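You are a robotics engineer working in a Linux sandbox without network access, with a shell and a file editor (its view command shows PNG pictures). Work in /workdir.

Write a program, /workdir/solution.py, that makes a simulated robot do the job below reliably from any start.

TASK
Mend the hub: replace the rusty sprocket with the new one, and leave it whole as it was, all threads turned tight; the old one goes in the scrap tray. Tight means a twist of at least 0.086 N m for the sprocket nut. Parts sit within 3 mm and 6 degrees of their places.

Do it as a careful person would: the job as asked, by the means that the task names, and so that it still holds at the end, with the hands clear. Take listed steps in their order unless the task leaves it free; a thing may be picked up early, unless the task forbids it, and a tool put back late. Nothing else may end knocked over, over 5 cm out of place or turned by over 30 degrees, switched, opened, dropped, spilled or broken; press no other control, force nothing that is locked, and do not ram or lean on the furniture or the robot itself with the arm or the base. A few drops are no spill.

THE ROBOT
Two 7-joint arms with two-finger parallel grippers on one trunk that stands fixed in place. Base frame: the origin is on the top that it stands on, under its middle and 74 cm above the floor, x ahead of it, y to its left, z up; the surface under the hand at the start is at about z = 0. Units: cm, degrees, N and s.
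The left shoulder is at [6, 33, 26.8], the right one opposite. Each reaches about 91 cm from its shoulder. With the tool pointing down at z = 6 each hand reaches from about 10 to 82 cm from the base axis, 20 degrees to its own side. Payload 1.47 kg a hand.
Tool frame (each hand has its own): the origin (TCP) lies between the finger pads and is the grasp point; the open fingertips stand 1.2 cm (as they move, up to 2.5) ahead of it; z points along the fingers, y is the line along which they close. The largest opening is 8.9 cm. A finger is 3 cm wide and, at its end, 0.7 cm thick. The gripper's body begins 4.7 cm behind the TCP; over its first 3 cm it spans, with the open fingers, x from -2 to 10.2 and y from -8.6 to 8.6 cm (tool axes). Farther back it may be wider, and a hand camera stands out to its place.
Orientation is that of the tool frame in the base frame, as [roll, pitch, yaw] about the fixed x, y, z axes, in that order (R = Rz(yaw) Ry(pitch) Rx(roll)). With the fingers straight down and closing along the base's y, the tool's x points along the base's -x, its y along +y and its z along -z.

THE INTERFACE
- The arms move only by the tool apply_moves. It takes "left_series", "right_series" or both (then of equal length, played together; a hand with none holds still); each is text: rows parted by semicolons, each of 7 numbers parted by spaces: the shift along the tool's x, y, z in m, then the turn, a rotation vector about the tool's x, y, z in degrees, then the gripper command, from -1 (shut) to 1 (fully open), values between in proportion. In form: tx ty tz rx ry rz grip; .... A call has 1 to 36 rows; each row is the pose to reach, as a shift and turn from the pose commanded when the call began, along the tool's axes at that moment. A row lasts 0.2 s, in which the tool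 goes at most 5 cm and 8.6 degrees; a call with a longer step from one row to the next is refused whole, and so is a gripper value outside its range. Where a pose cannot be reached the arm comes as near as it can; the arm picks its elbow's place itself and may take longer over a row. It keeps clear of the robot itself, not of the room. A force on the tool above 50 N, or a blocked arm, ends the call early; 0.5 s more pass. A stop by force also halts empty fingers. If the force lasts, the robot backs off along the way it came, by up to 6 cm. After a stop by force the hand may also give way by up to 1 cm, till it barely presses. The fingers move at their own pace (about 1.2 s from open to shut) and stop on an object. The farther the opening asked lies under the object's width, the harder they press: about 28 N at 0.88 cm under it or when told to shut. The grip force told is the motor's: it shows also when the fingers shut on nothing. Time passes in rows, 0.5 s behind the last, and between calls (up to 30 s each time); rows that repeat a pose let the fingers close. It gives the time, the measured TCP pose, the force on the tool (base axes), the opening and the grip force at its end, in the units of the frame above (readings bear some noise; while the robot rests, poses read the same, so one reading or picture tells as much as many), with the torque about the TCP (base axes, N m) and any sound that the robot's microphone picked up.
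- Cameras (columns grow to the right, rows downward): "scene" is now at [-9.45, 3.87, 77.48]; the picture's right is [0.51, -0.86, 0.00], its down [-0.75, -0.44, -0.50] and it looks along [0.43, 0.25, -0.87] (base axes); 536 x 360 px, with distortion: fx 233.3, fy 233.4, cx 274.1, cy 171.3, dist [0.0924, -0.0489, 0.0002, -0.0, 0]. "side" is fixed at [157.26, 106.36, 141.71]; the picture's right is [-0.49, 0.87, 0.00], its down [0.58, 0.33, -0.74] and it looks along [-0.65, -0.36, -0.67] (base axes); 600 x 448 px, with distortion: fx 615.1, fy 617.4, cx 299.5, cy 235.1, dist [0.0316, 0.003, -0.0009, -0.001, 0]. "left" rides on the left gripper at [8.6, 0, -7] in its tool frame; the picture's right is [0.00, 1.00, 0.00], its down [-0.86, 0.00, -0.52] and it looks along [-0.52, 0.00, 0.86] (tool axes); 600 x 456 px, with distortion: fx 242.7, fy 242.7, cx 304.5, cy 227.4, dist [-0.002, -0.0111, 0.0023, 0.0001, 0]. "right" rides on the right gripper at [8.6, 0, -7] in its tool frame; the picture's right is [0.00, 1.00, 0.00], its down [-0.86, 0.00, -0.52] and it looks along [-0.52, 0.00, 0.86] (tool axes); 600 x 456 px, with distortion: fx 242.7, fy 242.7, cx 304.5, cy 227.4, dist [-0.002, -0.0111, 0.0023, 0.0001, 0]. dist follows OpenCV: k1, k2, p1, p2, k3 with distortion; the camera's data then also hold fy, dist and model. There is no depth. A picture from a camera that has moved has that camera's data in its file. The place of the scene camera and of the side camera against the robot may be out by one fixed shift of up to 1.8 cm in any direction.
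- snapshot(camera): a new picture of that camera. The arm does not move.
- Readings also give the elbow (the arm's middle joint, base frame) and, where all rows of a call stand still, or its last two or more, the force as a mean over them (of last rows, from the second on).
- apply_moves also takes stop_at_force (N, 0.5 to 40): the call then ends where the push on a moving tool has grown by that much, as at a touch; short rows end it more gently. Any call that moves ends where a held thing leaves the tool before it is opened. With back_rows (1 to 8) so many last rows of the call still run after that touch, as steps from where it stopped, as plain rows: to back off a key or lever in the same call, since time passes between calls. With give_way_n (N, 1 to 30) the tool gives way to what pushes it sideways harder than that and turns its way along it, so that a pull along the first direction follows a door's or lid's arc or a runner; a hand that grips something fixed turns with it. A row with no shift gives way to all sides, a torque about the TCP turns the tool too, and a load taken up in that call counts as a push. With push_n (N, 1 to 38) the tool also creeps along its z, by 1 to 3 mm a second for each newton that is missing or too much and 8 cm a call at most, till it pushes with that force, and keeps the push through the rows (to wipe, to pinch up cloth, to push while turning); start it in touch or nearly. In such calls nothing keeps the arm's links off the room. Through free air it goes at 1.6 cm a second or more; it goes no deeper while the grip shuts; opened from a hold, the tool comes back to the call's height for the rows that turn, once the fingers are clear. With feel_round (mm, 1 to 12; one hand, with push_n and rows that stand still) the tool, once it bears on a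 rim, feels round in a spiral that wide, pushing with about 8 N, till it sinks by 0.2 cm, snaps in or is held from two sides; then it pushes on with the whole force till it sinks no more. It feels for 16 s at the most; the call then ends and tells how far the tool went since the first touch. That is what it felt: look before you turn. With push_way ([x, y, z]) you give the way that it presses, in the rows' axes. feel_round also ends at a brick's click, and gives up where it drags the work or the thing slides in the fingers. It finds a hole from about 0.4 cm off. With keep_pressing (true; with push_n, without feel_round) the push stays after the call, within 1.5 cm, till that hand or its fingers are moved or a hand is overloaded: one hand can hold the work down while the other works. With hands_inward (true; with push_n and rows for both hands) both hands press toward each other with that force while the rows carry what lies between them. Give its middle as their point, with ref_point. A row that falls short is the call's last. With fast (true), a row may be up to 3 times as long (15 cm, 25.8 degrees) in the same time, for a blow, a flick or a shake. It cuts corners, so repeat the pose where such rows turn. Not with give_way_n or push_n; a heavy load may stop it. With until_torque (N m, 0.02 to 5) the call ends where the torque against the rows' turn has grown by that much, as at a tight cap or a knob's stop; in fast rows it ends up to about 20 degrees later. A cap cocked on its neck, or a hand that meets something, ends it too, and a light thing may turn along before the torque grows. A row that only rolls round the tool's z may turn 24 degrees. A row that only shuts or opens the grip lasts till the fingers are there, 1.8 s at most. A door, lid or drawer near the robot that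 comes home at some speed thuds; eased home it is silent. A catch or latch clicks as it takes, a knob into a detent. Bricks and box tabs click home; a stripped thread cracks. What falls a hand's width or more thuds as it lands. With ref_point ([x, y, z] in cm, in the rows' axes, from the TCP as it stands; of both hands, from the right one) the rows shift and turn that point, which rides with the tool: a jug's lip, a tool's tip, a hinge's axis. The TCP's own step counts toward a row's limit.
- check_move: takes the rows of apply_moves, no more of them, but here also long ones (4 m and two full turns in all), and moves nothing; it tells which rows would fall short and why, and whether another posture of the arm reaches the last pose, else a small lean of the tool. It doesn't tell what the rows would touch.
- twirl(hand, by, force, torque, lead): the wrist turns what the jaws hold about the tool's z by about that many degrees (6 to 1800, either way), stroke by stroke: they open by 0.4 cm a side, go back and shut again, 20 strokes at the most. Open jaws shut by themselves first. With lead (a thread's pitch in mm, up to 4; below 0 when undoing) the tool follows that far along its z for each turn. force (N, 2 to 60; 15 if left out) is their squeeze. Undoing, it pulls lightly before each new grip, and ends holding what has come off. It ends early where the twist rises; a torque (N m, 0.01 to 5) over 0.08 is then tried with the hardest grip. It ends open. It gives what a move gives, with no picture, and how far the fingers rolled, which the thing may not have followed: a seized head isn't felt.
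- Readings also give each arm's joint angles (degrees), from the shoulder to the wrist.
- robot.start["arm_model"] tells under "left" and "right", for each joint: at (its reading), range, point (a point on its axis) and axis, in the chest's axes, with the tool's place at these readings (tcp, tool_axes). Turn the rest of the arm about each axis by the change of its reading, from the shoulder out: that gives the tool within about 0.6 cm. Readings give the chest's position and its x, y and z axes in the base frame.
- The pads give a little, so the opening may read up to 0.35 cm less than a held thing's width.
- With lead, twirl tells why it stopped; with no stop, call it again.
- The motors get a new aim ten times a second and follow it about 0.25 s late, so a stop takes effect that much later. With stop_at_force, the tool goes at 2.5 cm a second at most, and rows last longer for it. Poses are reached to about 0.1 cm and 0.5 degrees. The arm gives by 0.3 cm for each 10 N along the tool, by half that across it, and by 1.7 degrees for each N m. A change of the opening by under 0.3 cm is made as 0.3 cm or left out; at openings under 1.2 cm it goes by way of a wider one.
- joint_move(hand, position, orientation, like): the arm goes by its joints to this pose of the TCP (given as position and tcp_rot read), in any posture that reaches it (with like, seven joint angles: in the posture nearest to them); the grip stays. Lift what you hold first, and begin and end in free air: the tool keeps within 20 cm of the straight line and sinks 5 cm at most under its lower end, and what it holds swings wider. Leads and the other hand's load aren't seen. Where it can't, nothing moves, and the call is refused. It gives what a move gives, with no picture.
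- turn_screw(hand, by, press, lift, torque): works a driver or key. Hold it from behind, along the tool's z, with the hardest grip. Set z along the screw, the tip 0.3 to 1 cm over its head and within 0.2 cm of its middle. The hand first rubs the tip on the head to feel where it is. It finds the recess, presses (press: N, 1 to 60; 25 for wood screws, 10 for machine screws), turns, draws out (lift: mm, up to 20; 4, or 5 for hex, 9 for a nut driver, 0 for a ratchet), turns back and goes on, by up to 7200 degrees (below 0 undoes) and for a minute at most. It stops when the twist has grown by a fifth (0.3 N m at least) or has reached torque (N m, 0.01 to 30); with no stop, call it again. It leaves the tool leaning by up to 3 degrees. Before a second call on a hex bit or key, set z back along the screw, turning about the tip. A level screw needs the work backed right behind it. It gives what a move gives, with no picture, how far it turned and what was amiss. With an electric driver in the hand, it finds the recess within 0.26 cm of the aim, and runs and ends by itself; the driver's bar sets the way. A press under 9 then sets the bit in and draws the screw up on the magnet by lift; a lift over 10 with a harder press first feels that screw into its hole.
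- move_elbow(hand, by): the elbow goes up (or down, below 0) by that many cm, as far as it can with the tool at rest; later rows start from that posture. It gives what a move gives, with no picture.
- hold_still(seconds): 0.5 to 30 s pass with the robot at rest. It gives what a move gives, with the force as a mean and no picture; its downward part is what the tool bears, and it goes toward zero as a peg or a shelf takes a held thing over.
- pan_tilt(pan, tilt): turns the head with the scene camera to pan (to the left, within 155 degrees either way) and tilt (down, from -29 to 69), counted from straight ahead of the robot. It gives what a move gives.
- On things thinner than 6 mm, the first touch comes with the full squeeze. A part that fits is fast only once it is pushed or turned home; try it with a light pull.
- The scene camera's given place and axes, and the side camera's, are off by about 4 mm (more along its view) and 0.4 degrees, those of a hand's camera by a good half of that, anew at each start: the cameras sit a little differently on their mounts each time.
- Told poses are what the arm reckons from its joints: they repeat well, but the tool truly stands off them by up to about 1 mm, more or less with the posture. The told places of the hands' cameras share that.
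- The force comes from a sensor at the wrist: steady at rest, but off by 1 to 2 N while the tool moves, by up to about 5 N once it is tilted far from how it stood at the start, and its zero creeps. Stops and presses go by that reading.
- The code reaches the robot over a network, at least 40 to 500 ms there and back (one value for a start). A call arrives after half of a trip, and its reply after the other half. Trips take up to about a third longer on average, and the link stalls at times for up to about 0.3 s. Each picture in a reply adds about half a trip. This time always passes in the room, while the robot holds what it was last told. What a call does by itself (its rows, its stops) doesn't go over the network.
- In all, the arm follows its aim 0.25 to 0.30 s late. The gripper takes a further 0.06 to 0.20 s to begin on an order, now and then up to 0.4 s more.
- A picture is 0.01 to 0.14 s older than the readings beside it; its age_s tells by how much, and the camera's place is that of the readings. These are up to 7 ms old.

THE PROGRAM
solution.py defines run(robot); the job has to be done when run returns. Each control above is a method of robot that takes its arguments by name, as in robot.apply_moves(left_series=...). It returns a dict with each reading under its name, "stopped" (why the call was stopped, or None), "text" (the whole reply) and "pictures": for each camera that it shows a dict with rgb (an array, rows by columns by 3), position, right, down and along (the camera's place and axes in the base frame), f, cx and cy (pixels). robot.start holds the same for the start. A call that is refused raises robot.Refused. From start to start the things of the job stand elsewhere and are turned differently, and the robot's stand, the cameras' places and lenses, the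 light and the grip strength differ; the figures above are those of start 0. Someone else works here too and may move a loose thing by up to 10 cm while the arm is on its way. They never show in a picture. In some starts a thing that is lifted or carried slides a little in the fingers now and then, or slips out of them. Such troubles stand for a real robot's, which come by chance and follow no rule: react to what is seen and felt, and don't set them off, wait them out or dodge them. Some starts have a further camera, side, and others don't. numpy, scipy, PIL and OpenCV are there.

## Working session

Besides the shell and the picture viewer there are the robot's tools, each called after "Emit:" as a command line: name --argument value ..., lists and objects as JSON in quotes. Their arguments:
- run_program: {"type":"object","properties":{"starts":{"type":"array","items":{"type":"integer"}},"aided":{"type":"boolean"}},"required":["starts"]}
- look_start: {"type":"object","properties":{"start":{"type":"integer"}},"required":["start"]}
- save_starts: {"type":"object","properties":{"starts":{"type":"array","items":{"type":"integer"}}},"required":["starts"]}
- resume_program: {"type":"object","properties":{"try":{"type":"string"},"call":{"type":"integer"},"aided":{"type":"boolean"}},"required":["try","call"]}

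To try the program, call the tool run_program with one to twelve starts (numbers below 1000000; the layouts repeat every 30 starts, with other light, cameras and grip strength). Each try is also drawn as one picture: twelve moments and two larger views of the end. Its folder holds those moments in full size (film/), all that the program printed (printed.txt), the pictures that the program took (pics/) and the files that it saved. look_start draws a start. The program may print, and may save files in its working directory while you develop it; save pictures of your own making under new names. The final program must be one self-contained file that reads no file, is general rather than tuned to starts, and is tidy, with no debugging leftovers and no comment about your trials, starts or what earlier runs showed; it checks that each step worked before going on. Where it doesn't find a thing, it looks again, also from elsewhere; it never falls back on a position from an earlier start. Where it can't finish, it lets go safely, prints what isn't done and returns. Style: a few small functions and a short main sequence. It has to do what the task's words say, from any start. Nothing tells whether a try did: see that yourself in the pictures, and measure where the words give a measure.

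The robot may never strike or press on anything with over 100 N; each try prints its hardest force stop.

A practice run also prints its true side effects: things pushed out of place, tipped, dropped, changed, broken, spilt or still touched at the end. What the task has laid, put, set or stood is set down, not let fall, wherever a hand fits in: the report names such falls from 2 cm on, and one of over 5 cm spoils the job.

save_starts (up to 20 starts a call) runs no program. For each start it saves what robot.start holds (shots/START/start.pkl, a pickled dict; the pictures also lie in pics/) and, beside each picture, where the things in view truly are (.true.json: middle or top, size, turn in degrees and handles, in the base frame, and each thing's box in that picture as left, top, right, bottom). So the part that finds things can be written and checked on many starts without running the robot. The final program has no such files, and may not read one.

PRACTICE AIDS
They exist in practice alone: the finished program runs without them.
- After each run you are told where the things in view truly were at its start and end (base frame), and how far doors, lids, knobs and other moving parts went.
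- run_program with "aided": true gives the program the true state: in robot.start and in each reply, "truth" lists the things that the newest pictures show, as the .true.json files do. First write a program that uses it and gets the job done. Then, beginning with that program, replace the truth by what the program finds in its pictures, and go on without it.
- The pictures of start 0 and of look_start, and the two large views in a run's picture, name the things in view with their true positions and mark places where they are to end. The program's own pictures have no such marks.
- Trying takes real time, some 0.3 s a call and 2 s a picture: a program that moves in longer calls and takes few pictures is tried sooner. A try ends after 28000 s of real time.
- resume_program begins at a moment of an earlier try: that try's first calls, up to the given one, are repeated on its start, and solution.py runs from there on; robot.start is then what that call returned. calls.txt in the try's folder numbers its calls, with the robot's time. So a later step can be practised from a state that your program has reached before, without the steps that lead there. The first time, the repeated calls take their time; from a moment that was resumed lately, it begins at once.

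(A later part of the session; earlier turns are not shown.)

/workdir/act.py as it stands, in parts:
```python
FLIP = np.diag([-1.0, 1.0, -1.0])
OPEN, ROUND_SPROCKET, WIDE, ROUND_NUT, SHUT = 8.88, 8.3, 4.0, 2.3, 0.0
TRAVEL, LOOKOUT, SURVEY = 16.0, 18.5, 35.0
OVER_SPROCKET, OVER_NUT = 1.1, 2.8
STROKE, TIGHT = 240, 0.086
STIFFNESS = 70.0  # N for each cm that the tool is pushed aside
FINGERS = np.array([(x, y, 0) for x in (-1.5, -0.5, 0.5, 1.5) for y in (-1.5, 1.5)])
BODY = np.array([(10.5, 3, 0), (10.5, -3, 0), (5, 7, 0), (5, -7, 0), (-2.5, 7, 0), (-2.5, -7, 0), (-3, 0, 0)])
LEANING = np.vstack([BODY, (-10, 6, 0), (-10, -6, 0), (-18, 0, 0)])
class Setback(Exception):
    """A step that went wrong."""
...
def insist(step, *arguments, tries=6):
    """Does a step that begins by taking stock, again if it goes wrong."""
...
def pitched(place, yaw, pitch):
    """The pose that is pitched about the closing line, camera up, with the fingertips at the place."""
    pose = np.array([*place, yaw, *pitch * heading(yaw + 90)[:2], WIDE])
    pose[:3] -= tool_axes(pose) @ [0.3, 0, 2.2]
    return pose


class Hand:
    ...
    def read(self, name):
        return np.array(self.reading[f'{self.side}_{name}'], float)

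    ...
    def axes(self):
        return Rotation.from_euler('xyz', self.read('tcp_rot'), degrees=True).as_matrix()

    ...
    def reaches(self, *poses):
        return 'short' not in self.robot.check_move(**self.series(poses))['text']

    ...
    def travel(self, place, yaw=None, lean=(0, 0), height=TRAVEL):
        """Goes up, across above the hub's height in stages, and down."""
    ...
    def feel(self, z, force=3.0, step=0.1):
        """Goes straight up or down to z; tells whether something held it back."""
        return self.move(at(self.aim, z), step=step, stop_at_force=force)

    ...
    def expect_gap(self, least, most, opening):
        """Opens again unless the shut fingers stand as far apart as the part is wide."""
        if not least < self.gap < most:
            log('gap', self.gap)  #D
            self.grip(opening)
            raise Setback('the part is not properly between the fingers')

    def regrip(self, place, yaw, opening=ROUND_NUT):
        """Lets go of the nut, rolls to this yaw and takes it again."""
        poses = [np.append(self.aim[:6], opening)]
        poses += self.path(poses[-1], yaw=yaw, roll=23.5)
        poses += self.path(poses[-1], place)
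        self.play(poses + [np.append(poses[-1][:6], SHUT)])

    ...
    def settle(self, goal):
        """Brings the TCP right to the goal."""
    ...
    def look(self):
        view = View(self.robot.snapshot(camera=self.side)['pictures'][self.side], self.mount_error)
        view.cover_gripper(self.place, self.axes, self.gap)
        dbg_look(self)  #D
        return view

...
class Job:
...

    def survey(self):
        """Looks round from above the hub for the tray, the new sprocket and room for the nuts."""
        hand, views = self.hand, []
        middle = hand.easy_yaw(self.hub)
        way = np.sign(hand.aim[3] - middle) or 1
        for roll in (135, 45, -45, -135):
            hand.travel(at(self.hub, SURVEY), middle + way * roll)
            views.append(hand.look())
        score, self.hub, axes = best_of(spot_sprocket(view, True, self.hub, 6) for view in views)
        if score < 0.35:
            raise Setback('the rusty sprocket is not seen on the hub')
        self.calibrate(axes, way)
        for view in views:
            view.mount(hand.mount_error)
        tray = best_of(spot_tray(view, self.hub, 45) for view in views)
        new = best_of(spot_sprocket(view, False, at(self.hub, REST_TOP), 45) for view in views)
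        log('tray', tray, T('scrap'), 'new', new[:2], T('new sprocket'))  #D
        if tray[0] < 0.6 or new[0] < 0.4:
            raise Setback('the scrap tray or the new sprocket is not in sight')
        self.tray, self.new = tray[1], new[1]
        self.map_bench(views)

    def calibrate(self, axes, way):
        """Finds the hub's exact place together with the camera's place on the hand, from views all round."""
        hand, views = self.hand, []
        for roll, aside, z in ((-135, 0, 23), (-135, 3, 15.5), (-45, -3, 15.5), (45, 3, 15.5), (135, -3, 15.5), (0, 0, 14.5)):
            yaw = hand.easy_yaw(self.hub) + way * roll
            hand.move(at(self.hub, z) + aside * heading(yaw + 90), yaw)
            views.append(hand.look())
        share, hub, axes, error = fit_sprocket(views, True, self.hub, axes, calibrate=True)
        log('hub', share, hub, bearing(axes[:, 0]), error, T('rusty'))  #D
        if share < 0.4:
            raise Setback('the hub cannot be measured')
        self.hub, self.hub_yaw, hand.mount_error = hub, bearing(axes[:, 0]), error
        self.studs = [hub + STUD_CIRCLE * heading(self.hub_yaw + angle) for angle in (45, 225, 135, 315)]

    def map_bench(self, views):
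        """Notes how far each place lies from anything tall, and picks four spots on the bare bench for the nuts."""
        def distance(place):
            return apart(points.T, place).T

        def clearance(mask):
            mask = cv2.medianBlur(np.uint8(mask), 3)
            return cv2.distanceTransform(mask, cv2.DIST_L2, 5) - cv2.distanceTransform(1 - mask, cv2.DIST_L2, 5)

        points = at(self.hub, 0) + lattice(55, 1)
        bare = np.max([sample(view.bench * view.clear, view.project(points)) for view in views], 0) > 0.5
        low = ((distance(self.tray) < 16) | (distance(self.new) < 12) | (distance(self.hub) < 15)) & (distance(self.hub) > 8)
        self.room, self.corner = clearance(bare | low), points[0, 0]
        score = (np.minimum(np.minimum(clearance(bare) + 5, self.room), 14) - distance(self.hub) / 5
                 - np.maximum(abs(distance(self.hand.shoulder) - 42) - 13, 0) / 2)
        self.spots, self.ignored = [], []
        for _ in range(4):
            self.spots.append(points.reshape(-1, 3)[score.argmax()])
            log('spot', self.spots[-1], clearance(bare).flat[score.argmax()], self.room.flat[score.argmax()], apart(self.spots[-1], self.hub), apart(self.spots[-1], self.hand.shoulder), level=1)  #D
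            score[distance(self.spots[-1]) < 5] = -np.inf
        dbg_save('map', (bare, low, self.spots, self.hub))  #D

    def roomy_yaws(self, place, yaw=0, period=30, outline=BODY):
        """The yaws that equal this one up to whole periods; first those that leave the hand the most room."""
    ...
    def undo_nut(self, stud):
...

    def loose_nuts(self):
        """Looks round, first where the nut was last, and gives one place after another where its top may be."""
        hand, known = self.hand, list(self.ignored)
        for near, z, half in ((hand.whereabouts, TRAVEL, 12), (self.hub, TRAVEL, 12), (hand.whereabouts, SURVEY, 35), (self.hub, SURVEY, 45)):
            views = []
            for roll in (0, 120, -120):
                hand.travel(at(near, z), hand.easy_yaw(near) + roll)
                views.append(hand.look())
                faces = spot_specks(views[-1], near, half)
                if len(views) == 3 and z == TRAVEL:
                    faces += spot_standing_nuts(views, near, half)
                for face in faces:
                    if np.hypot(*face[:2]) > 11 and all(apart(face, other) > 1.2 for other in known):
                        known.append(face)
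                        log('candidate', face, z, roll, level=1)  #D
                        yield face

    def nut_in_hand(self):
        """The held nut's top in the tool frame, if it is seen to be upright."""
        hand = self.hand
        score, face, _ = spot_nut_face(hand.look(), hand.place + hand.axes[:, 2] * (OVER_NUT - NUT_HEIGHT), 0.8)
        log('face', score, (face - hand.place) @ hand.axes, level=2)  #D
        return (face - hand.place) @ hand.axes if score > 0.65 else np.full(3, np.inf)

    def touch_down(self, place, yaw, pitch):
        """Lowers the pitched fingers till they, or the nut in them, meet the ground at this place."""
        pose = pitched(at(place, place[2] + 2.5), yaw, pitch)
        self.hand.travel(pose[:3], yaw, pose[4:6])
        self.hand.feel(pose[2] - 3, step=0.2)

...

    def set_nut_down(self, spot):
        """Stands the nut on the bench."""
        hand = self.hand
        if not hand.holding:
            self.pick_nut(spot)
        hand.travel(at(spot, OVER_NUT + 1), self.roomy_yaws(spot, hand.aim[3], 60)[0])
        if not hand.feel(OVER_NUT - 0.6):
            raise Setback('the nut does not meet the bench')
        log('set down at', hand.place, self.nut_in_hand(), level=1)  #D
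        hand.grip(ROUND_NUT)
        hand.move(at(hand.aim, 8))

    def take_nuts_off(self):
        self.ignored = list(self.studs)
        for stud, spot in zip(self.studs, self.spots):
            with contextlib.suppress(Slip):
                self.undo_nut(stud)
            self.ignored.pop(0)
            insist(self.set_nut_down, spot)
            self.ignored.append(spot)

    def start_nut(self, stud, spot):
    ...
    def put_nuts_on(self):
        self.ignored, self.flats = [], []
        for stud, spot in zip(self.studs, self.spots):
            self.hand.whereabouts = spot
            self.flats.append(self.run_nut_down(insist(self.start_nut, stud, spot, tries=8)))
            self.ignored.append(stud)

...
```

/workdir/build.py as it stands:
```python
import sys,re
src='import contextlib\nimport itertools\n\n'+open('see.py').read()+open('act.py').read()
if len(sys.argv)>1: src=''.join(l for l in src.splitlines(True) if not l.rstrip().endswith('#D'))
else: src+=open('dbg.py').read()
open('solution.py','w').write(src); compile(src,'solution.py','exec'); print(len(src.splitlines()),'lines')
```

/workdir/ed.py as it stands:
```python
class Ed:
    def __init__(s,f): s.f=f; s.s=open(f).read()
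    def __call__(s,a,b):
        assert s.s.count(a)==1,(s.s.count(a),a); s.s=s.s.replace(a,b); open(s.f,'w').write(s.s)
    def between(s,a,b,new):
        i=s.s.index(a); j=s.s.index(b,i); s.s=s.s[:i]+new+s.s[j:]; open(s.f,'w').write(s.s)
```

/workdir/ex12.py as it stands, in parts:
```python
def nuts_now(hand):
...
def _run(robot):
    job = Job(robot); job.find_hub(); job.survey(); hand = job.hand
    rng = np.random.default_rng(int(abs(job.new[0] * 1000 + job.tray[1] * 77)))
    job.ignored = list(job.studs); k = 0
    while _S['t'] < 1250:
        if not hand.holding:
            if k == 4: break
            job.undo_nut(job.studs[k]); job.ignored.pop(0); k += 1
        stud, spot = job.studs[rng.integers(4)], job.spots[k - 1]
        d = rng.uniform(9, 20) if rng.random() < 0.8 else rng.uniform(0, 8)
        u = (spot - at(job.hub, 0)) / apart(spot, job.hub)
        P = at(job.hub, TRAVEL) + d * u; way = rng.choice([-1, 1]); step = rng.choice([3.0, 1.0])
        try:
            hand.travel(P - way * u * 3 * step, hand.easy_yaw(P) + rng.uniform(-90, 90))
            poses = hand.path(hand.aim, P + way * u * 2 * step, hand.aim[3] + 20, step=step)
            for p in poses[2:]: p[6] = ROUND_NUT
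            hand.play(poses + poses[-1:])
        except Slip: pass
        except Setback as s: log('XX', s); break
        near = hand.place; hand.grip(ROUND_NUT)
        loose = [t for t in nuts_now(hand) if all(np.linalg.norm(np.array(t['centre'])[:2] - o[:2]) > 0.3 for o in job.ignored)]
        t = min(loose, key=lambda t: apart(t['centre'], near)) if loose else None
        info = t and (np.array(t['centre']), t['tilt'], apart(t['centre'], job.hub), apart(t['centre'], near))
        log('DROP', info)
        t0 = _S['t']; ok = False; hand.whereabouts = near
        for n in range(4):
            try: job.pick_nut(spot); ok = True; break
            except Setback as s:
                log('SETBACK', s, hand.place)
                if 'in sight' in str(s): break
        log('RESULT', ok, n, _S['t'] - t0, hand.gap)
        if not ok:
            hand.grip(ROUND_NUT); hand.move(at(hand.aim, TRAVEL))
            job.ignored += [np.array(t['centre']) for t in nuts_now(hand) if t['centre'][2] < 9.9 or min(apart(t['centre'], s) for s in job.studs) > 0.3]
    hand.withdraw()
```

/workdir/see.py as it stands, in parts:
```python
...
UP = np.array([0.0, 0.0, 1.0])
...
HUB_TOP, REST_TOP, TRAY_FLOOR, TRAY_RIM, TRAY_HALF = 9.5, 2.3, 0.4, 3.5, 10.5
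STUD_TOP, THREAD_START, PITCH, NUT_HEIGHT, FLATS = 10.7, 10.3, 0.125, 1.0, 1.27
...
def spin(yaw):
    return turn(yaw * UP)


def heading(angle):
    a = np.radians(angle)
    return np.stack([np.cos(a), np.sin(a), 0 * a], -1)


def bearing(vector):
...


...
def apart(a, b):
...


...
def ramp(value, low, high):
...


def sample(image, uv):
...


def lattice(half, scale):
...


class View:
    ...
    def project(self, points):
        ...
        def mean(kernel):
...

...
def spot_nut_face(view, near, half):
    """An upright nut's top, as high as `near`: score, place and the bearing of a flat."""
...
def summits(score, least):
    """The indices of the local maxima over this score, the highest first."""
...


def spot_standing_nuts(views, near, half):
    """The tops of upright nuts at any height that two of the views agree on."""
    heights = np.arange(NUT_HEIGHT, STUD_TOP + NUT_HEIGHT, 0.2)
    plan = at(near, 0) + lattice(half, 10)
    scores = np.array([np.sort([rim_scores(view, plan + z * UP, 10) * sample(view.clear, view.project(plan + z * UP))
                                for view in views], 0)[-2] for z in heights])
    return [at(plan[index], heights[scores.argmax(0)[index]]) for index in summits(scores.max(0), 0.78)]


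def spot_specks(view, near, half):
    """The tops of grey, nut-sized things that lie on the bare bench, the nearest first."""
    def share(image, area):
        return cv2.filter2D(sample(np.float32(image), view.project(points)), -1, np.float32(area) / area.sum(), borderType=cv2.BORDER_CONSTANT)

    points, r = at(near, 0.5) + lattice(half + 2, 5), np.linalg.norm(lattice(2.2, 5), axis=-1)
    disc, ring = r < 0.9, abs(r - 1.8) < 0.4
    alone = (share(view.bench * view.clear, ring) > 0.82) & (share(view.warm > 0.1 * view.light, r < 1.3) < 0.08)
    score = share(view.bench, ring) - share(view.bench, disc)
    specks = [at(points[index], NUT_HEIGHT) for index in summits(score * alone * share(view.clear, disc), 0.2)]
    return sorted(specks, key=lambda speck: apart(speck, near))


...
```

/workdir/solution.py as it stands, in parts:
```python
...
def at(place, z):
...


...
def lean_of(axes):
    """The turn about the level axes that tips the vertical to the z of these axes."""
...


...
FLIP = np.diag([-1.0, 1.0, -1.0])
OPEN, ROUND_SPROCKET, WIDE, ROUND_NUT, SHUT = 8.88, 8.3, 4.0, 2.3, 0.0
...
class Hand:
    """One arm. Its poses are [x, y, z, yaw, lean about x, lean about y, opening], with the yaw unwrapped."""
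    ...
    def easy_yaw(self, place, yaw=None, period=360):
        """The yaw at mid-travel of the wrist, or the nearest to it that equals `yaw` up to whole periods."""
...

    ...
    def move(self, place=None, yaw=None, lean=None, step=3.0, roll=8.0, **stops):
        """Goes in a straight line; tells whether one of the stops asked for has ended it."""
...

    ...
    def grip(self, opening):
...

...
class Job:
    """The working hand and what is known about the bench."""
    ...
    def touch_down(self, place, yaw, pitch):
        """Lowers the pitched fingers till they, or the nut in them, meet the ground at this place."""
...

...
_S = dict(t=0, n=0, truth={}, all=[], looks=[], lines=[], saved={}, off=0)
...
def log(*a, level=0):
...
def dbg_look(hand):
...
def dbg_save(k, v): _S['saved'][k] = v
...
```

```bash
cd /workdir && cat > ex13.py <<'EOF'


def tr(hand, label):
    r = hand.robot.snapshot(camera=hand.side); dbg_look(hand)
    ts = [t for t in r['truth'] if t['name'] == 'sprocket nut' and t['centre'][2] < 5] or [t for t in hand.robot.snapshot(camera='scene')['truth'] if t['name'] == 'sprocket nut' and t['centre'][2] < 5]
    print(label, [(t['centre'], t['tilt'], t['yaw']) for t in ts], 'gap', hand.gap, hand.place)

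def _run(robot):
    job = Job(robot); hand = job.hand = Hand(robot, 'left')
    spot = np.array([51.0, 32.8, 0]); yaw = hand.easy_yaw(spot) + 60
    hand.aim[4:6] = lean_of(hand.axes @ FLIP); hand.aim[3] = hand.easy_yaw(spot, hand.yaw); hand.aim[6] = WIDE
    hand.move(at(hand.aim, 5)); tr(hand, 'start')
    for k in range(3):
        job.touch_down(spot, yaw, -20)
        hand.grip(SHUT); tr(hand, 'shut')
        hand.move(at(hand.aim, 5))
        job.touch_down(spot, yaw, 45); tr(hand, 'pitched')
        hand.grip(WIDE); tr(hand, 'open'); hand.move(at(hand.aim, 5)); tr(hand, 'up')
EOF
python build.py && cat ex13.py >> solution.py
```

```text
1065 lines
```

Emit:
resume_program --try "018_start0" --call 251 --aided true

```text
start 0: the program ran to its end; ended at 573 s after 42 calls; force stops 0; side effects: none; picture: runs/020_start0/film.png
truly, at the start (base frame, cm): new sprocket middle [17.6, 13.2, 2.0], turned -136.0 degrees; sprocket nut middle [30.8, 28.3, 10.0], turned -135.0 degrees; sprocket nut middle [35.3, 32.8, 10.0], turned -135.0 degrees; sprocket nut middle [30.8, 37.3, 10.0], turned -135.0 degrees; sprocket nut middle [26.3, 32.8, 10.0], turned -135.0 degrees; rusty sprocket middle [30.8, 32.8, 9.2], turned -135.0 degrees; scrap top [47.9, 53.2, 0.4], turned -134.0 degrees; scrap tray middle [47.9, 53.2, 1.8], turned -134.0 degrees; sprocket rest middle [17.6, 13.2, 0.8], turned -136.0 degrees; leaflet middle [60.7, 9.4, 13.3], turned -129.0 degrees
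truly, at the end (base frame, cm): 
start [([50.9, 32.5, 0.5], 180, -176.0)] gap 3.96 [49.96 31.3   4.99]
shut [([50.9, 32.5, 0.5], 180, -176.0)] gap 1.65 [51.26 33.19  2.88]
pitched [([51.0, 32.8, 1.2], 115, 166.0)] gap 1.65 [50.1  31.22  2.82]
open [([51.3, 33.4, 0.5], 180, -179.0)] gap 3.96 [50.06 31.27  2.84]
up [([51.3, 33.4, 0.5], 180, -179.0)] gap 3.96 [50.03 31.26  4.95]
shut [([51.3, 33.3, 0.5], 180, -179.0)] gap 1.65 [51.25 33.19  2.85]
pitched [([51.3, 33.2, 2.0], 115, 164.0)] gap 1.65 [50.15 31.23  2.84]
open [] gap 3.96 [50.06 31.22  2.83]
up [] gap 3.96 [50.06 31.2   4.99]
shut [([51.5, 33.7, 0.5], 180, -177.0)] gap 1.65 [51.26 33.2   2.88]
pitched [([51.2, 33.3, 2.3], 115, 166.0)] gap 1.65 [50.03 31.26  2.84]
open [] gap 3.96 [50.03 31.28  2.83]
up [] gap 3.96 [50.02 31.29  4.99]
t 572 real 63
```

```bash
cd /workdir && for f in 014_start15 014_start2 017_start22 018_start5; do echo == $f; grep -B3 "left the tool" runs/$f/log.txt | cut -c1-60,100-170; done; grep -B3 "left the tool" runs/018_start2/log.txt | cut -c1-60,100-170; sed -n 265,270p runs/018_start2/calls.txt
```

```text
== 014_start15
786 c338    T sprocket nut (30.80 37.20 12.70) -140.00 0
786 c338    T rusty sprocket (46.40 51.80 0.80) -45.00 0
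786 c338    T sprocket rest (16.60 19.30 0.80) -119.00 0
795 c341 stopped stopped in row 4 (left hand): the held thin 16.03]
== 014_start2
   229 c92 stopped stopped in row 3 (right hand): the force 7.33 12.99]
  236 c94 undo 8 1.20 [1.40 -2.50 -0.60]
 239 c95 off after 9 1.20 [0.40 0.20 -0.80]
244 c97 stopped stopped in row 15 (right hand): the held thi2 15.97]
--
  489 c208 settle [-0.00 -0.04 -1.26]
  491 c209 settle [0.01 -0.00 0.04]
 494 c211 gripped 7.40 [-0.10 0.40 -0.10]
501 c214 stopped stopped in row 8 (right hand): the held thi0 16.35]
501 c214 OFF AIM [22.47 -9.70 16.35] [22.48 -9.67 16.00 -13510 -18.20 158.00 -12.20 56.00 19.80] stopped in row 8 (right hand): the
== 017_start22
364 c198 OFF AIM [40.83 5.49 5.99] [40.67 5.71 4.80 -270 0 0
 364 c199 nut 0.46 [41.05 5.86 1.00] 17.71
364 c199 SETBACK no nut stands where one was seen [40.83 5.4
365 c200 STOP stopped in row 1 (left hand): the held thing l47 6.07] [41 12 -3 133 1 35 -53.00]
== 018_start5
   1044 c457 stopped stopped in row 7 (left hand): the force7.62 11.76 2.85] [3 11 14 150 85 41 -151.00]
 1044 c457 tipped [37.62 11.76 2.85] [3 11 14 150 85 41 -151
   1052 c461 stopped stopped in row 11 (left hand): the forc7.59 9.45 2.81] [29 17 14 132 -25 49 -27.00]
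1055 c462 STOP stopped in row 1 (left hand): the held thing .44 3.00] [29 17 14 132 -25 49 -27.00]
   500 c265 settle [0.02 0.02 -0.06]
 503 c267 taken 1.20 [34.73 -53.81 2.72] True
505 c268 RESULT True 1 100.90 1.20
507 c269 STOP stopped in row 5 (right hand): the held thing 3.80 15.95] [-22 -17 -14 146 -5 51 28.00]
265 500.6 s apply_moves
266 502.4 s apply_moves
267 503.6 s apply_moves
268 505.6 s apply_moves
269 507.5 s apply_moves
270 508.3 s apply_moves
```

```bash
cd /workdir && cat > /tmp/e4.py <<'EOF'
from ed import Ed
rep=Ed('see.py')
rep.between("def spot_standing_nuts(","def spot_specks(",'''def grey_change(view, before):
    """Where a view shows a small grey thing that an earlier one from the same pose does not."""
    marks = view.place + (lattice(10, 0.2).reshape(-1, 3) + 40 * UP) @ view.axes.T
    warp = cv2.findHomography(before.project(marks), view.project(marks))[0]
    old = cv2.warpPerspective(before.rgb, warp, view.light.shape[::-1], borderMode=cv2.BORDER_REPLICATE)
    change = np.maximum(view.rgb - cv2.dilate(old, None), cv2.erode(old, None) - view.rgb).max(-1)
    change = ramp(change / view.light, 0.02, 0.08) * (view.warm < 0.1 * view.light) * (1 - view.bench) * view.clear
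    return cv2.GaussianBlur(change, (0, 0), 3) - 1.5 * cv2.GaussianBlur(change, (0, 0), 12)


def spot_changes(views, earlier, near, half):
    """Nut-sized things at any height that have come since the earlier views, the plainest first."""
    plan, heights = at(near, 0) + lattice(half, 5), np.arange(0.5, STUD_TOP + 1, 0.5)
    changes = [grey_change(*pair) for pair in zip(views, earlier)]
    scores = np.array([np.sort([sample(change, view.project(plan + z * UP)) for view, change in zip(views, changes)], 0)[-3:-1].mean(0)
                       for z in heights])
    dbg_save('changes', 0)  #D
    return [at(plan[index], heights[scores.argmax(0)[index]]) for index in summits(scores.max(0), 0.1)]


'''.replace("    dbg_save('changes', 0)  #D\n",""))
rep('''"""The tops of grey, nut-sized things that lie on the bare bench, the nearest first."""''','''"""Grey, nut-sized things that lie on the bare bench, the nearest first."""''')
rep("specks = [at(points[index], NUT_HEIGHT) for index","specks = [points[index] for index")
rep=Ed('act.py')
rep("8.88, 8.3, 4.0, 2.3, 0.0","8.88, 8.3, 3.4, 2.3, 0.0")
rep("@ [0.3, 0, 2.2]","@ [-0.6, 0, 2.1]")
rep('''    def survey(self):
        """Looks round from above the hub for the tray, the new sprocket and room for the nuts."""
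        hand, views = self.hand, []
        middle = hand.easy_yaw(self.hub)
        way = np.sign(hand.aim[3] - middle) or 1
        for roll in (135, 45, -45, -135):
            hand.travel(at(self.hub, SURVEY), middle + way * roll)
            views.append(hand.look())
''','''    def look_round(self):
        """Four views from high above the hub."""
        hand, views = self.hand, []
        for roll in (135, 45, -45, -135):
            hand.travel(at(self.hub, SURVEY), hand.easy_yaw(self.hub) + roll)
            views.append(hand.look())
        return views

    def survey(self):
        """Finds the hub exactly, the tray, the new sprocket and room for the nuts."""
        hand, views = self.hand, self.look_round()
''')
rep("self.calibrate(axes, way)","self.calibrate(axes)")
rep("def calibrate(self, axes, way):","def calibrate(self, axes):")
rep("hand.easy_yaw(self.hub) + way * roll","hand.easy_yaw(self.hub) + roll")
rep.between("    def loose_nuts(self):","    def nut_in_hand(self):",'''    def sightings(self):
        """Gives one place after another where a loose nut may be, looking first round where it was last."""
        hand, near = self.hand, self.hand.whereabouts
        for roll in (0, 120, -120):
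            hand.travel(at(near, TRAVEL), hand.easy_yaw(near) + roll)
            yield from spot_specks(hand.look(), near, 12)
        views = self.look_round()
        yield from spot_changes(views, self.backdrop, self.hub, 35)
        for view in views:
            yield from spot_specks(view, self.hub, 45)

''')
rep.between("    def touch_down(self","    def set_nut_down(self, spot):",'''    def touch_down(self, place, yaw, pitch=0):
        """Lowers the pitched fingers till they, or the nut in them, meet the ground at this place."""
        pose = pitched(place + 2.5 * UP, yaw, pitch)
        self.hand.travel(pose[:3], yaw, pose[4:6])
        self.hand.feel(pose[2] - 4, step=0.25)

    def lift_nut(self, least, most):
        hand = self.hand
        hand.grip(SHUT)
        log('taken', hand.gap, hand.place, level=1)  #D
        hand.expect_gap(least, most, WIDE)
        if hand.feel(hand.aim[2] + 1.2, force=6, step=0.3):
            hand.grip(WIDE)
            raise Setback('what the fingers hold is not loose')

    def take_standing_nut(self, place):
        """Takes a nut that stands on the open bench by its flats."""
        hand = self.hand
        hand.grip(ROUND_NUT)
        hand.travel(at(place, OVER_NUT + 2), self.roomy_yaws(place)[0])
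        score, face, flat = spot_nut_face(hand.look(), at(place, NUT_HEIGHT), 1.5)
        log('nut', score, face, flat, level=1)  #D
        if score < 0.75:
            raise Setback('no nut stands where one was seen')
        hand.travel(at(face, OVER_NUT + 2), self.roomy_yaws(face, flat + 90, 60)[0])
        hand.settle(at(face, OVER_NUT + 1))
        if hand.feel(OVER_NUT, force=4, step=0.25) and hand.place[2] > OVER_NUT + 0.25:
            raise Setback('the fingers do not go round a loose nut')
        self.lift_nut(FLATS - 0.15, FLATS + 0.1)

    def grab_nut(self, place):
        """Tries from one side after another to lift a nut, however it lies; tells whether that has worked."""
        beside_hub = place[2] < HUB_TOP - 2 and apart(place, self.hub) < HUB_REACH
        for yaw in self.roomy_yaws(place, bearing(self.hub - place))[:4]:
            with contextlib.suppress(Setback):
                self.hand.grip(WIDE)
                self.touch_down(place, yaw, -15 * beside_hub)
                self.lift_nut(0.88, 2.1)
                return True
            log('no grab', yaw - self.hand.easy_yaw(place), self.hand.place)  #D
        return False

    def right_nut(self, spot):
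        """Sets a badly held nut down, feels how it lies and tips it over till it stands on its flange."""
        hand = self.hand
        hand.travel(at(spot, TRAVEL))
        yaws = [yaw for yaw in self.roomy_yaws(spot, outline=LEANING) if apart(spot + 15 * heading(yaw), hand.shoulder) > 32]
        yaw = next((yaw for yaw in yaws if hand.reaches(*(pitched(spot, yaw, pitch) for pitch in (0, *TIPPING)))), yaws[0])
        across = hand.easy_yaw(spot, yaw + 90, 180)
        for _ in range(6):
            self.touch_down(spot, across)
            for roll in (0, 30, -30, 60, -60, 90):
                hand.regrip(at(spot, OVER_NUT), hand.easy_yaw(spot, across + roll, 180), WIDE)
                log('scan', roll, hand.gap, level=2)  #D
                if hand.gap < 1.55:
                    break
            if 1.1 < hand.gap < 1.55:
                break
            hand.move(yaw=across)
            for pitch, opening in zip(TIPPING, (WIDE, SHUT)):
                hand.grip(opening)
                hand.move(at(hand.aim, 5))
                self.touch_down(spot, yaw, pitch)
                log('tip', hand.gap, hand.place, yaw - hand.easy_yaw(spot), hand.read('joint angles').round(), level=1)  #D
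            hand.grip(WIDE)
            hand.move(at(hand.aim, 5), lean=(0, 0))
        hand.grip(WIDE)
        hand.move(at(hand.aim, 8))

    def pick_nut(self, spot):
        """Finds a loose nut and takes it by its flats; one that lies badly is first set right at the spot."""
        known = list(self.ignored)
        for place in self.sightings():
            if np.hypot(*place[:2]) < 11 or any(apart(place, other) < 1.2 for other in known):
                continue
            known.append(place)
            log('candidate', place, level=1)  #D
            if place[2] < 1.2 and apart(place, self.hub) > HUB_REACH:
                with contextlib.suppress(Setback):
                    return self.take_standing_nut(place)
            if self.grab_nut(place):
                self.right_nut(spot)
                raise Setback('a nut had to be set right')
        raise Setback('no loose nut is in sight')

''')
rep("STROKE, TIGHT = 240, 0.086\n","STROKE, TIGHT, TIPPING, HUB_REACH = 240, 0.086, (-15, 48), 14.0\n")
rep("""        self.ignored = list(self.studs)
        for stud, spot in zip(self.studs, self.spots):
            with contextlib.suppress(Slip):
                self.undo_nut(stud)
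            self.ignored.pop(0)
            insist(self.set_nut_down, spot)
            self.ignored.append(spot)
""","""        self.backdrop = self.look_round()
        for count, (stud, spot) in enumerate(zip(self.studs, self.spots)):
            self.ignored = self.studs[:count] + self.studs[count + 1:] + self.spots[:count]
            with contextlib.suppress(Slip):
                self.undo_nut(stud)
            insist(self.set_nut_down, spot)
""")
rep("        self.ignored, self.flats = [], []\n","        self.backdrop, self.ignored, self.flats = self.look_round(), [], []\n")
rep("self.spots, self.ignored = [], []","self.spots = []")
rep("for y in (-1.5, 1.5)])","for y in (-1.5, 1.5, -2.2, 2.2)])")
EOF
python /tmp/e4.py && python - <<'EOF'
s=open('/workdir/ex12.py').read()
s=s.replace("job.ignored = list(job.studs); k = 0","job.backdrop = job.look_round(); k = 0; extra = []")
s=s.replace("job.undo_nut(job.studs[k]); job.ignored.pop(0); k += 1","job.undo_nut(job.studs[k]); job.ignored = job.studs[:k] + job.studs[k + 1:] + extra; k += 1")
s=s.replace("d = rng.uniform(9, 20) if rng.random() < 0.8 else rng.uniform(0, 8)","d = rng.uniform(9, 20) if rng.random() < 0.35 else rng.uniform(2, 8)")
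s=s.replace("u = (spot - at(job.hub, 0)) / apart(spot, job.hub)","u = spin(rng.uniform(-60, 60) * (d < 9)) @ (spot - at(job.hub, 0)) / apart(spot, job.hub)")
s=s.replace("job.ignored += [np","extra += [np")
s=s.replace("log('DROP', info)","log('DROP', info); dbg_save(_S['n'], [(t['centre'], t['tilt']) for t in nuts_now(hand)])")
open('/workdir/ex12.py','w').write(s)
EOF
python build.py && cat ex12.py >> solution.py; python -m pyflakes solution.py 2>/dev/null | head
```

```text
1078 lines
```

Emit:
run_program --starts '[0,2,5,22]' --aided true

```text
start 0: the program ran to its end; ended at 1366 s after 700 calls; force stops 0; side effects: none; picture: runs/021_start0/film.png
truly, at the start (base frame, cm): new sprocket middle [17.6, 13.2, 2.0], turned -136.0 degrees; sprocket nut middle [30.8, 28.3, 10.0], turned -135.0 degrees; sprocket nut middle [35.3, 32.8, 10.0], turned -135.0 degrees; sprocket nut middle [30.8, 37.3, 10.0], turned -135.0 degrees; sprocket nut middle [26.3, 32.8, 10.0], turned -135.0 degrees; rusty sprocket middle [30.8, 32.8, 9.2], turned -135.0 degrees; scrap top [47.9, 53.2, 0.4], turned -134.0 degrees; scrap tray middle [47.9, 53.2, 1.8], turned -134.0 degrees; sprocket rest middle [17.6, 13.2, 0.8], turned -136.0 degrees; leaflet middle [60.7, 9.4, 13.3], turned -129.0 degrees
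truly, at the end (base frame, cm): new sprocket middle [17.6, 13.2, 2.0], turned -136.0 degrees; sprocket nut middle [33.6, 12.9, 0.5], turned 121.0 degrees; sprocket nut middle [35.3, 32.8, 10.0], turned -135.0 degrees; sprocket nut middle [35.7, 35.0, 9.2], turned 32.0 degrees; sprocket nut middle [26.3, 32.8, 10.0], turned -135.0 degrees; rusty sprocket middle [30.8, 32.8, 9.2], turned -135.0 degrees; scrap top [47.9, 53.2, 0.4], turned -134.0 degrees; leaflet middle [60.7, 9.4, 13.3], turned -129.0 degrees; sprocket rest middle [17.6, 13.2, 0.8], turned -136.0 degrees
t 1366 real 1290

start 2: the program ran to its end; ended at 702 s after 413 calls; force stops 0; side effects: none; picture: runs/021_start2/film.png
truly, at the start (base frame, cm): new sprocket middle [48.4, -38.9, 2.0], turned -85.0 degrees; sprocket nut middle [35.3, -32.8, 10.0], turned -45.0 degrees; sprocket nut middle [30.8, -28.3, 10.0], turned -45.0 degrees; sprocket nut middle [26.3, -32.8, 10.0], turned -45.0 degrees; sprocket nut middle [30.8, -37.3, 10.0], turned -45.0 degrees; rusty sprocket middle [30.8, -32.8, 9.2], turned -45.0 degrees; scrap top [21.1, -6.4, 0.4], turned -48.0 degrees; leaflet middle [58.2, -10.2, 13.3], turned -48.0 degrees; sprocket rest middle [48.4, -38.9, 0.8], turned -85.0 degrees; scrap tray middle [21.1, -6.4, 1.8], turned -48.0 degrees
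truly, at the end (base frame, cm): new sprocket middle [48.4, -38.9, 2.0], turned -85.0 degrees; sprocket nut middle [35.3, -32.8, 10.0], turned -3.0 degrees; sprocket nut middle [26.9, -36.4, 9.3], turned -148.0 degrees; sprocket nut middle [26.3, -32.8, 10.0], turned -45.0 degrees; sprocket nut middle [30.8, -37.3, 10.0], turned -45.0 degrees; rusty sprocket middle [30.8, -32.8, 9.2], turned -45.0 degrees; scrap top [21.1, -6.4, 0.4], turned -48.0 degrees; sprocket rest middle [48.4, -38.9, 0.8], turned -85.0 degrees; scrap tray middle [21.1, -6.4, 1.8], turned -48.0 degrees
play(poses[first:first + 20], **stops) for first in range(0, len(poses), 20))
               ~~~~~~~~~^^^^^^^^^^^^^^^^^^^^^^^^^^^^^^^^^^
  File "solution.py", line 381, in play
    self.reading = self.robot.apply_moves(**self.series(poses), **stops)
                   ~~~~~~~~~~~~~~~~~~~~~~^^^^^^^^^^^^^^^^^^^^^^^^^^^^^^^
  File "solution.py", line 1069, in f
    return s.note(getattr(s.r, name)(**kw))
                  ~~~~~~~~~~~~~~~~~~^^^^^^
    return self._answer()
           ~~~~~~~~~~~~^^
Refused: row 1 steps farther than a row can; nothing moved

t 702 real 627

start 5: the program ran to its end; ended at 1280 s after 603 calls; force stops 0; side effects: none; picture: runs/021_start5/film.png
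truly, at the start (base frame, cm): new sprocket middle [21.8, -9.8, 2.0], turned -65.0 degrees; sprocket nut middle [21.8, 11.8, 10.0], turned -90.0 degrees; sprocket nut middle [21.8, 18.2, 10.0], turned -90.0 degrees; sprocket nut middle [15.4, 18.2, 10.0], turned -90.0 degrees; sprocket nut middle [15.4, 11.8, 10.0], turned -90.0 degrees; rusty sprocket middle [18.6, 15.0, 9.2], turned -90.0 degrees; scrap top [31.7, 36.1, 0.4], turned -89.0 degrees; scrap tray middle [31.7, 36.1, 1.8], turned -89.0 degrees; leaflet middle [58.4, 4.9, 13.3], turned -103.0 degrees; sprocket rest middle [21.8, -9.8, 0.8], turned -65.0 degrees
truly, at the end (base frame, cm): new sprocket middle [21.8, -9.8, 2.0], turned -65.0 degrees; sprocket nut middle [21.8, 11.8, 10.0], turned -90.0 degrees; sprocket nut middle [33.7, 0.0, 0.5], turned -150.0 degrees; sprocket nut middle [15.4, 18.2, 10.0], turned -92.0 degrees; sprocket nut middle [38.6, 16.9, 0.5], turned 91.0 degrees; rusty sprocket middle [18.6, 15.0, 9.2], turned -90.0 degrees; scrap top [31.7, 36.1, 0.4], turned -89.0 degrees; leaflet middle [58.4, 4.9, 13.3], turned -103.0 degrees; scrap tray middle [31.7, 36.1, 1.8], turned -89.0 degrees
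t 1279 real 1201

start 22: the program ran to its end; ended at 1211 s after 688 calls; force stops 0; side effects: pressed on partition with the arm or base; picture: runs/021_start22/film.png
truly, at the start (base frame, cm): new sprocket middle [59.4, 46.7, 2.0], turned 46.0 degrees; sprocket nut middle [39.9, 28.3, 10.0], turned 45.0 degrees; sprocket nut middle [35.4, 23.8, 10.0], turned 45.0 degrees; sprocket nut middle [39.9, 19.3, 10.0], turned 45.0 degrees; sprocket nut middle [44.4, 23.8, 10.0], turned 45.0 degrees; rusty sprocket middle [39.9, 23.8, 9.2], turned 45.0 degrees; scrap top [28.6, -1.3, 0.4], turned 73.0 degrees; leaflet middle [23.0, 56.9, 13.3], turned 53.0 degrees; scrap tray middle [28.6, -1.3, 1.8], turned 73.0 degrees
truly, at the end (base frame, cm): new sprocket middle [59.4, 46.7, 2.0], turned 46.0 degrees; sprocket nut middle [44.7, 25.8, 9.5], turned 81.0 degrees; sprocket nut middle [35.4, 23.8, 10.0], turned 45.0 degrees; sprocket nut middle [43.6, 27.1, 9.5], turned 170.0 degrees; sprocket nut middle [44.4, 23.8, 10.0], turned 41.0 degrees; rusty sprocket middle [39.9, 23.8, 9.2], turned 45.0 degrees; scrap top [28.6, -1.3, 0.4], turned 73.0 degrees; leaflet middle [23.0, 56.9, 13.3], turned 53.0 degrees; scrap tray middle [28.6, -1.3, 1.8], turned 73.0 degrees
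074, in run
    try: _run(_Robot(robot))
         ~~~~^^^^^^^^^^^^^^^
  File "solution.py", line 1122, in _run
    hand.grip(ROUND_NUT); hand.move(at(hand.aim, TRAVEL))
                          ~~~~~~~~~^^^^^^^^^^^^^^^^^^^^^^
  File "solution.py", line 413, in move
    return any(self.play(poses[first:first + 20], **stops) for first in range(0, len(poses), 20))
  File "solution.py", line 413, in <genexpr>
    return any(self.play(poses[first:first + 20], **stops) for first in range(0, len(poses), 20))
               ~~~~~~~~~^^^^^^^^^^^^^^^^^^^^^^^^^^^^^^^^^^
  File "solution.py", line 398, in play
    raise Setback('the arm has met something')
<run_path>.Setback: the arm has met something

t 1211 real 1122
```

```bash
cd /workdir && cat > sm.sh <<'EOF'
for s in $2; do echo == $s; grep -E "DROP|RESULT|SETBACK|candidate|taken|no grab|scan|tip |STOP|XX" runs/$1_start$s/log.txt | awk '/ tip /{printf "t%s ",$4; next}/scan/{printf "s%s ",$5; next}/taken/{printf "taken%s ",$4; next}/no grab/{printf "NG ", $5; next}/candidate/{printf "cand%s,%s,%s ",$4,$5,$6; next}/RESULT/{print "=>",$4,$5,$6; next}/set right/{printf "| "; next}/in sight/{printf "NONE "; next}/DROP/{printf "%s %s %s %s %s tilt%s r%s: ",$1,$2,$4,$5,$6,$7,$8; next}{printf "%s ",substr($0,1,110)}' | cut -c1-420; done
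EOF
bash sm.sh 021 "0 2 5 22"
```

```text
== 0
190 c88 ([50 32.70 0.50] tilt0 r19.13: cand[50.23,32.85,0.50] taken1.20 => True 0 22.10
222 c110 ([33.90 28.90 9.30] tilt0 r4.95: cand[34.07,28.81,10.00] taken0.00 NG taken1.20 s1.20 | cand[50.85,33.01,0.50] taken1.20 => True 1 118.20
347 c179 ([45 32.20 0.50] tilt0 r14.15: cand[44.95,32.24,0.50] taken1.20 => True 0 22.10
376 c199 ([47.60 33.50 0.70] tilt105 r16.75: cand[47.36,33.43,0.50] taken1.65 s1.68 s1.80 s1.77 s0.99 t3.36 t1.68 s1.20 | cand[50.98,32.94,0.50] taken1.20 => True 1 127.40
511 c262 ([35.60 35.20 9.20] tilt9 r5.30: cand[35.47,35.01,8.50] taken0.00 NG taken1.23 NG taken0.00 NG taken0.00 NG cand[30.87,37.41,9.50] taken0.72 NG taken0.72 NG taken0.72 NG taken0.72 NG NONE => False 0 176.20
806 c409 ([33.70 13.60 0.50] tilt0 r19.42: cand[33.81,13.54,0.50] taken1.20 => True 0 18.10
832 c428 ([30.90 26.10 10.00] tilt0 r6.71: cand[30.87,26.01,9.00] taken1.20 s1.20 | cand[33.82,12.80,0.50] taken1.20 => True 1 118.30
960 c500 ([35.90 28 10.00] tilt0 r6.96: cand[35.87,28.01,9.00] taken1.35 s1.35 | cand[33.85,12.81,0.50] taken1.20 => True 1 132.60
1100 c576 ([33.70 15 0.50] tilt0 r18.03: cand[33.60,15.02,0.50] taken1.20 => True 0 23.10
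1130 c596 ([32.80 18.20 0.70] tilt105 r14.74: cand[32.74,18.41,0.50] taken1.65 s1.65 s1.80 s1.80 s0.99 t3.36 t1.68 s1.68 s1.68 s1.68 s1.68 s1.68 s1.68 t3.45 t1.68 s0.99 t3.36 t1.68 s1.20 | cand[33.65,13.02,0.50] taken1.20 => True 1 229.60
== 2
184 c91 ([35.30 -35.40 9.60] tilt144 r5.23: cand[34.77,-35.19,9.00] taken0.24 NG taken0.36 NG taken0.16 NG taken1.00 s1.00 t3.36 t1.68 s1.68 s1.68 s1.68 s1.68 s1.68 s1.68 t3.36 t1.68 s1.00 t3.36 t1.68 s0.00 460 c238 SETBACK the held part has slipped out [34.77 -53.78 2.82] 467 c240 SETBACK the held part has slipped out [35.74 -53.21 16.00] cand[39.57,-58.03,0.50] taken1.20 => True 2 302.50
496 c260 ([26.90 -36.40 9.30] tilt175 r5.29: cand[27.17,-35.99,7.00] NG NG NG NG cand[30.77,-61.59,11.50] taken0.00 NG taken0.00 NG taken0.00 NG taken0.00 NG cand[1.97,-33.19,11.50] taken0.00 NG taken0.00 NG taken0.00 NG taken0.00 NG cand[30.77,-28.39,9.50] taken0.00 NG taken0.00 NG taken0.00 NG 
== 5
199 c91 ([18.10 4.50 0.50] tilt0 r10.48: cand[18.11,4.48,0.50] taken1.20 s1.20 | cand[33.77,-0.01,0.50] taken0.00 taken0.00 NG taken0.00 NG taken0.00 NG taken0.00 NG cand[35.77,-9.21,0.50] taken1.20 => True 1 177.60
388 c186 ([34.10 -2.90 0.70] tilt106 r23.65: cand[33.60,-2.43,1.00] taken1.68 s1.68 s1.76 s1.79 s0.99 t3.36 t1.68 s1.68 s1.68 s1.68 s1.68 s1.68 s1.68 t3.36 t1.68 s0.99 t3.36 t1.68 s1.20 | cand[33.66,-0.06,0.50] taken1.20 => True 1 303.60
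701 c332 ([19 9.60 9.50] tilt80 r5.38: cand[18.80,9.17,10.00] taken1.60 NG taken1.04 s0.99 t3.36 830 c401 STOP stopped in row 2 (left hand): the held thing left the tool; the commanded p [33.62 -1.16 5.08] [ 831 c402 SETBACK the held part has slipped out [33.61 -1.16 5.05] 834 c404 SETBACK the held part has slipped out [33.62 -1.14 16.07] 837 c406 SETBACK the held part has slipped out [33.58 -0.03 16.03] cand[33.21,0
1153 c535 ([16.10 20.70 10.00] tilt0 r6.26: cand[16,20.57,10.00] taken1.20 s1.20 | cand[38.61,16.94,0.50] taken1.20 => True 1 119.30
== 22
169 c85 ([48.60 28 0.50] tilt180 r9.66: cand[48.89,28.23,0.50] taken1.68 s1.65 s1.68 s1.68 s1.68 s1.68 s1.65 t3.36 t1.65 s1.01 t3.36 t1.68 s1.19 | cand[60.87,28.89,0.50] taken1.19 => True 1 214.40
390 c199 ([46.20 21.20 10.00] tilt0 r6.84: cand[46.09,21.23,9.50] taken1.40 s1.40 | cand[60.93,28.86,0.50] taken1.19 => True 1 102.30
501 c268 ([46.10 21.20 10.00] tilt0 r6.75: cand[45.89,21.23,10.00] taken1.19 s1.19 | cand[60.87,28.88,0.50] taken1.19 => True 1 104.30
614 c338 ([44.70 21.70 9.60] tilt34 r5.26: cand[44.09,21.83,9.00] taken1.19 s1.19 | cand[60.89,28.81,0.50] taken1.19 => True 1 109.10
731 c413 ([44 25.90 9.30] tilt0 r4.60: cand[43.89,26.23,9.00] taken0.00 NG taken0.00 NG taken0.00 NG taken0.00 NG cand[39.89,28.23,9.50] taken0.73 NG taken0.73 NG taken0.73 NG taken0.73 NG cand[67.09,16.43,11.50] taken0.00 NG taken0.00 NG taken0.00 NG taken0.00 NG NONE => False 0 203.90
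1030 c574 ([44.70 25.80 9.50] tilt106 r5.20: cand[39.89,19.43,10.00] taken0.73 NG taken0.73 NG taken0.73 NG taken0.73 NG cand[67.09,16.63,11.50] taken0.00 NG taken0.00 NG taken0.00 NG taken0.00 NG cand[8.09,32.43,11.50] 1187 c668 STOP stopped in row 3 (left hand): the arm was blocked (forearm on something out [26.56 27.35 16.06] NG 1190 c670 STOP stopped in row 5 (left hand): the arm was blocked (forearm on something
1211 c688 STOP stopped in row 2 (left hand): the arm was blocked (forearm on something out [18.29 31.59 18.28] 
```

```bash
cd /workdir && grep -E "STOP|straighten" runs/021_start22/log.txt | tail -8 | cut -c1-220; python -c "
import cv2,glob
f=sorted(glob.glob('runs/021_start22/film/*'));print(f[-3:])
im=cv2.imread('runs/021_start22/film.png');print(im.shape)
h=im.shape[0];cv2.imwrite('pics/m.png',im[int(h*0.55):])"
```

```text
   1193 c672 straighten [-12 -85 25 175 25 89 -47.00] [-12 -85 25 175 24 89 -47.00] [-0.01 0.23 0.20] stopped (left hand): the arm was blocked (forearm on something outside); the commanded pose is now the measured one
   1196 c674 straighten [-13 -92 24 176 23 95 -42.00] [-11 -91 22 176 20 94 -39.00] [0.04 0.51 0.27] stopped (left hand): the arm was blocked (forearm on something outside); the commanded pose is now the measured one
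   1197 c676 straighten [-11 -91 22 176 20 94 -38.00] [-12 -91 21 176 20 94 -37.00] [0 0.40 0.05] stopped (left hand): the arm was blocked (forearm on something outside); the commanded pose is now the measured one
   1200 c678 STOP stopped in row 3 (left hand): the arm was blocked (forearm on something out [18.79 30.67 16.30] [-12 -91 22 176 20 94 -37.00]
   1205 c682 straighten [-12 -91 22 177 20 94 -37.00] [-14 -92 23 176 20 94 -38.00] [0.12 0.59 0.06] stopped (left hand): the arm was blocked (forearm on something outside); the commanded pose is now the measured one
   1207 c684 straighten [-14 -93 22 176 20 95 -39.00] [-12 -92 20 176 18 94 -36.00] [-0.08 0.13 0.18] stopped (left hand): the arm was blocked (forearm on something outside); the commanded pose is now the measured one
   1208 c685 STOP stopped in row 2 (left hand): the arm was blocked (forearm on something out [18.26 31.49 16.47] [-12 -92 20 176 17 95 -37.00]
1211 c688 STOP stopped in row 2 (left hand): the arm was blocked (forearm on something out [18.29 31.59 18.28] [-12 -90 18 173 14 96 -36.00]
['runs/021_start22/film/09_859s.png', 'runs/021_start22/film/10_1031s.png', 'runs/021_start22/film/11_1211s.png']
(1000, 1280, 3)
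```

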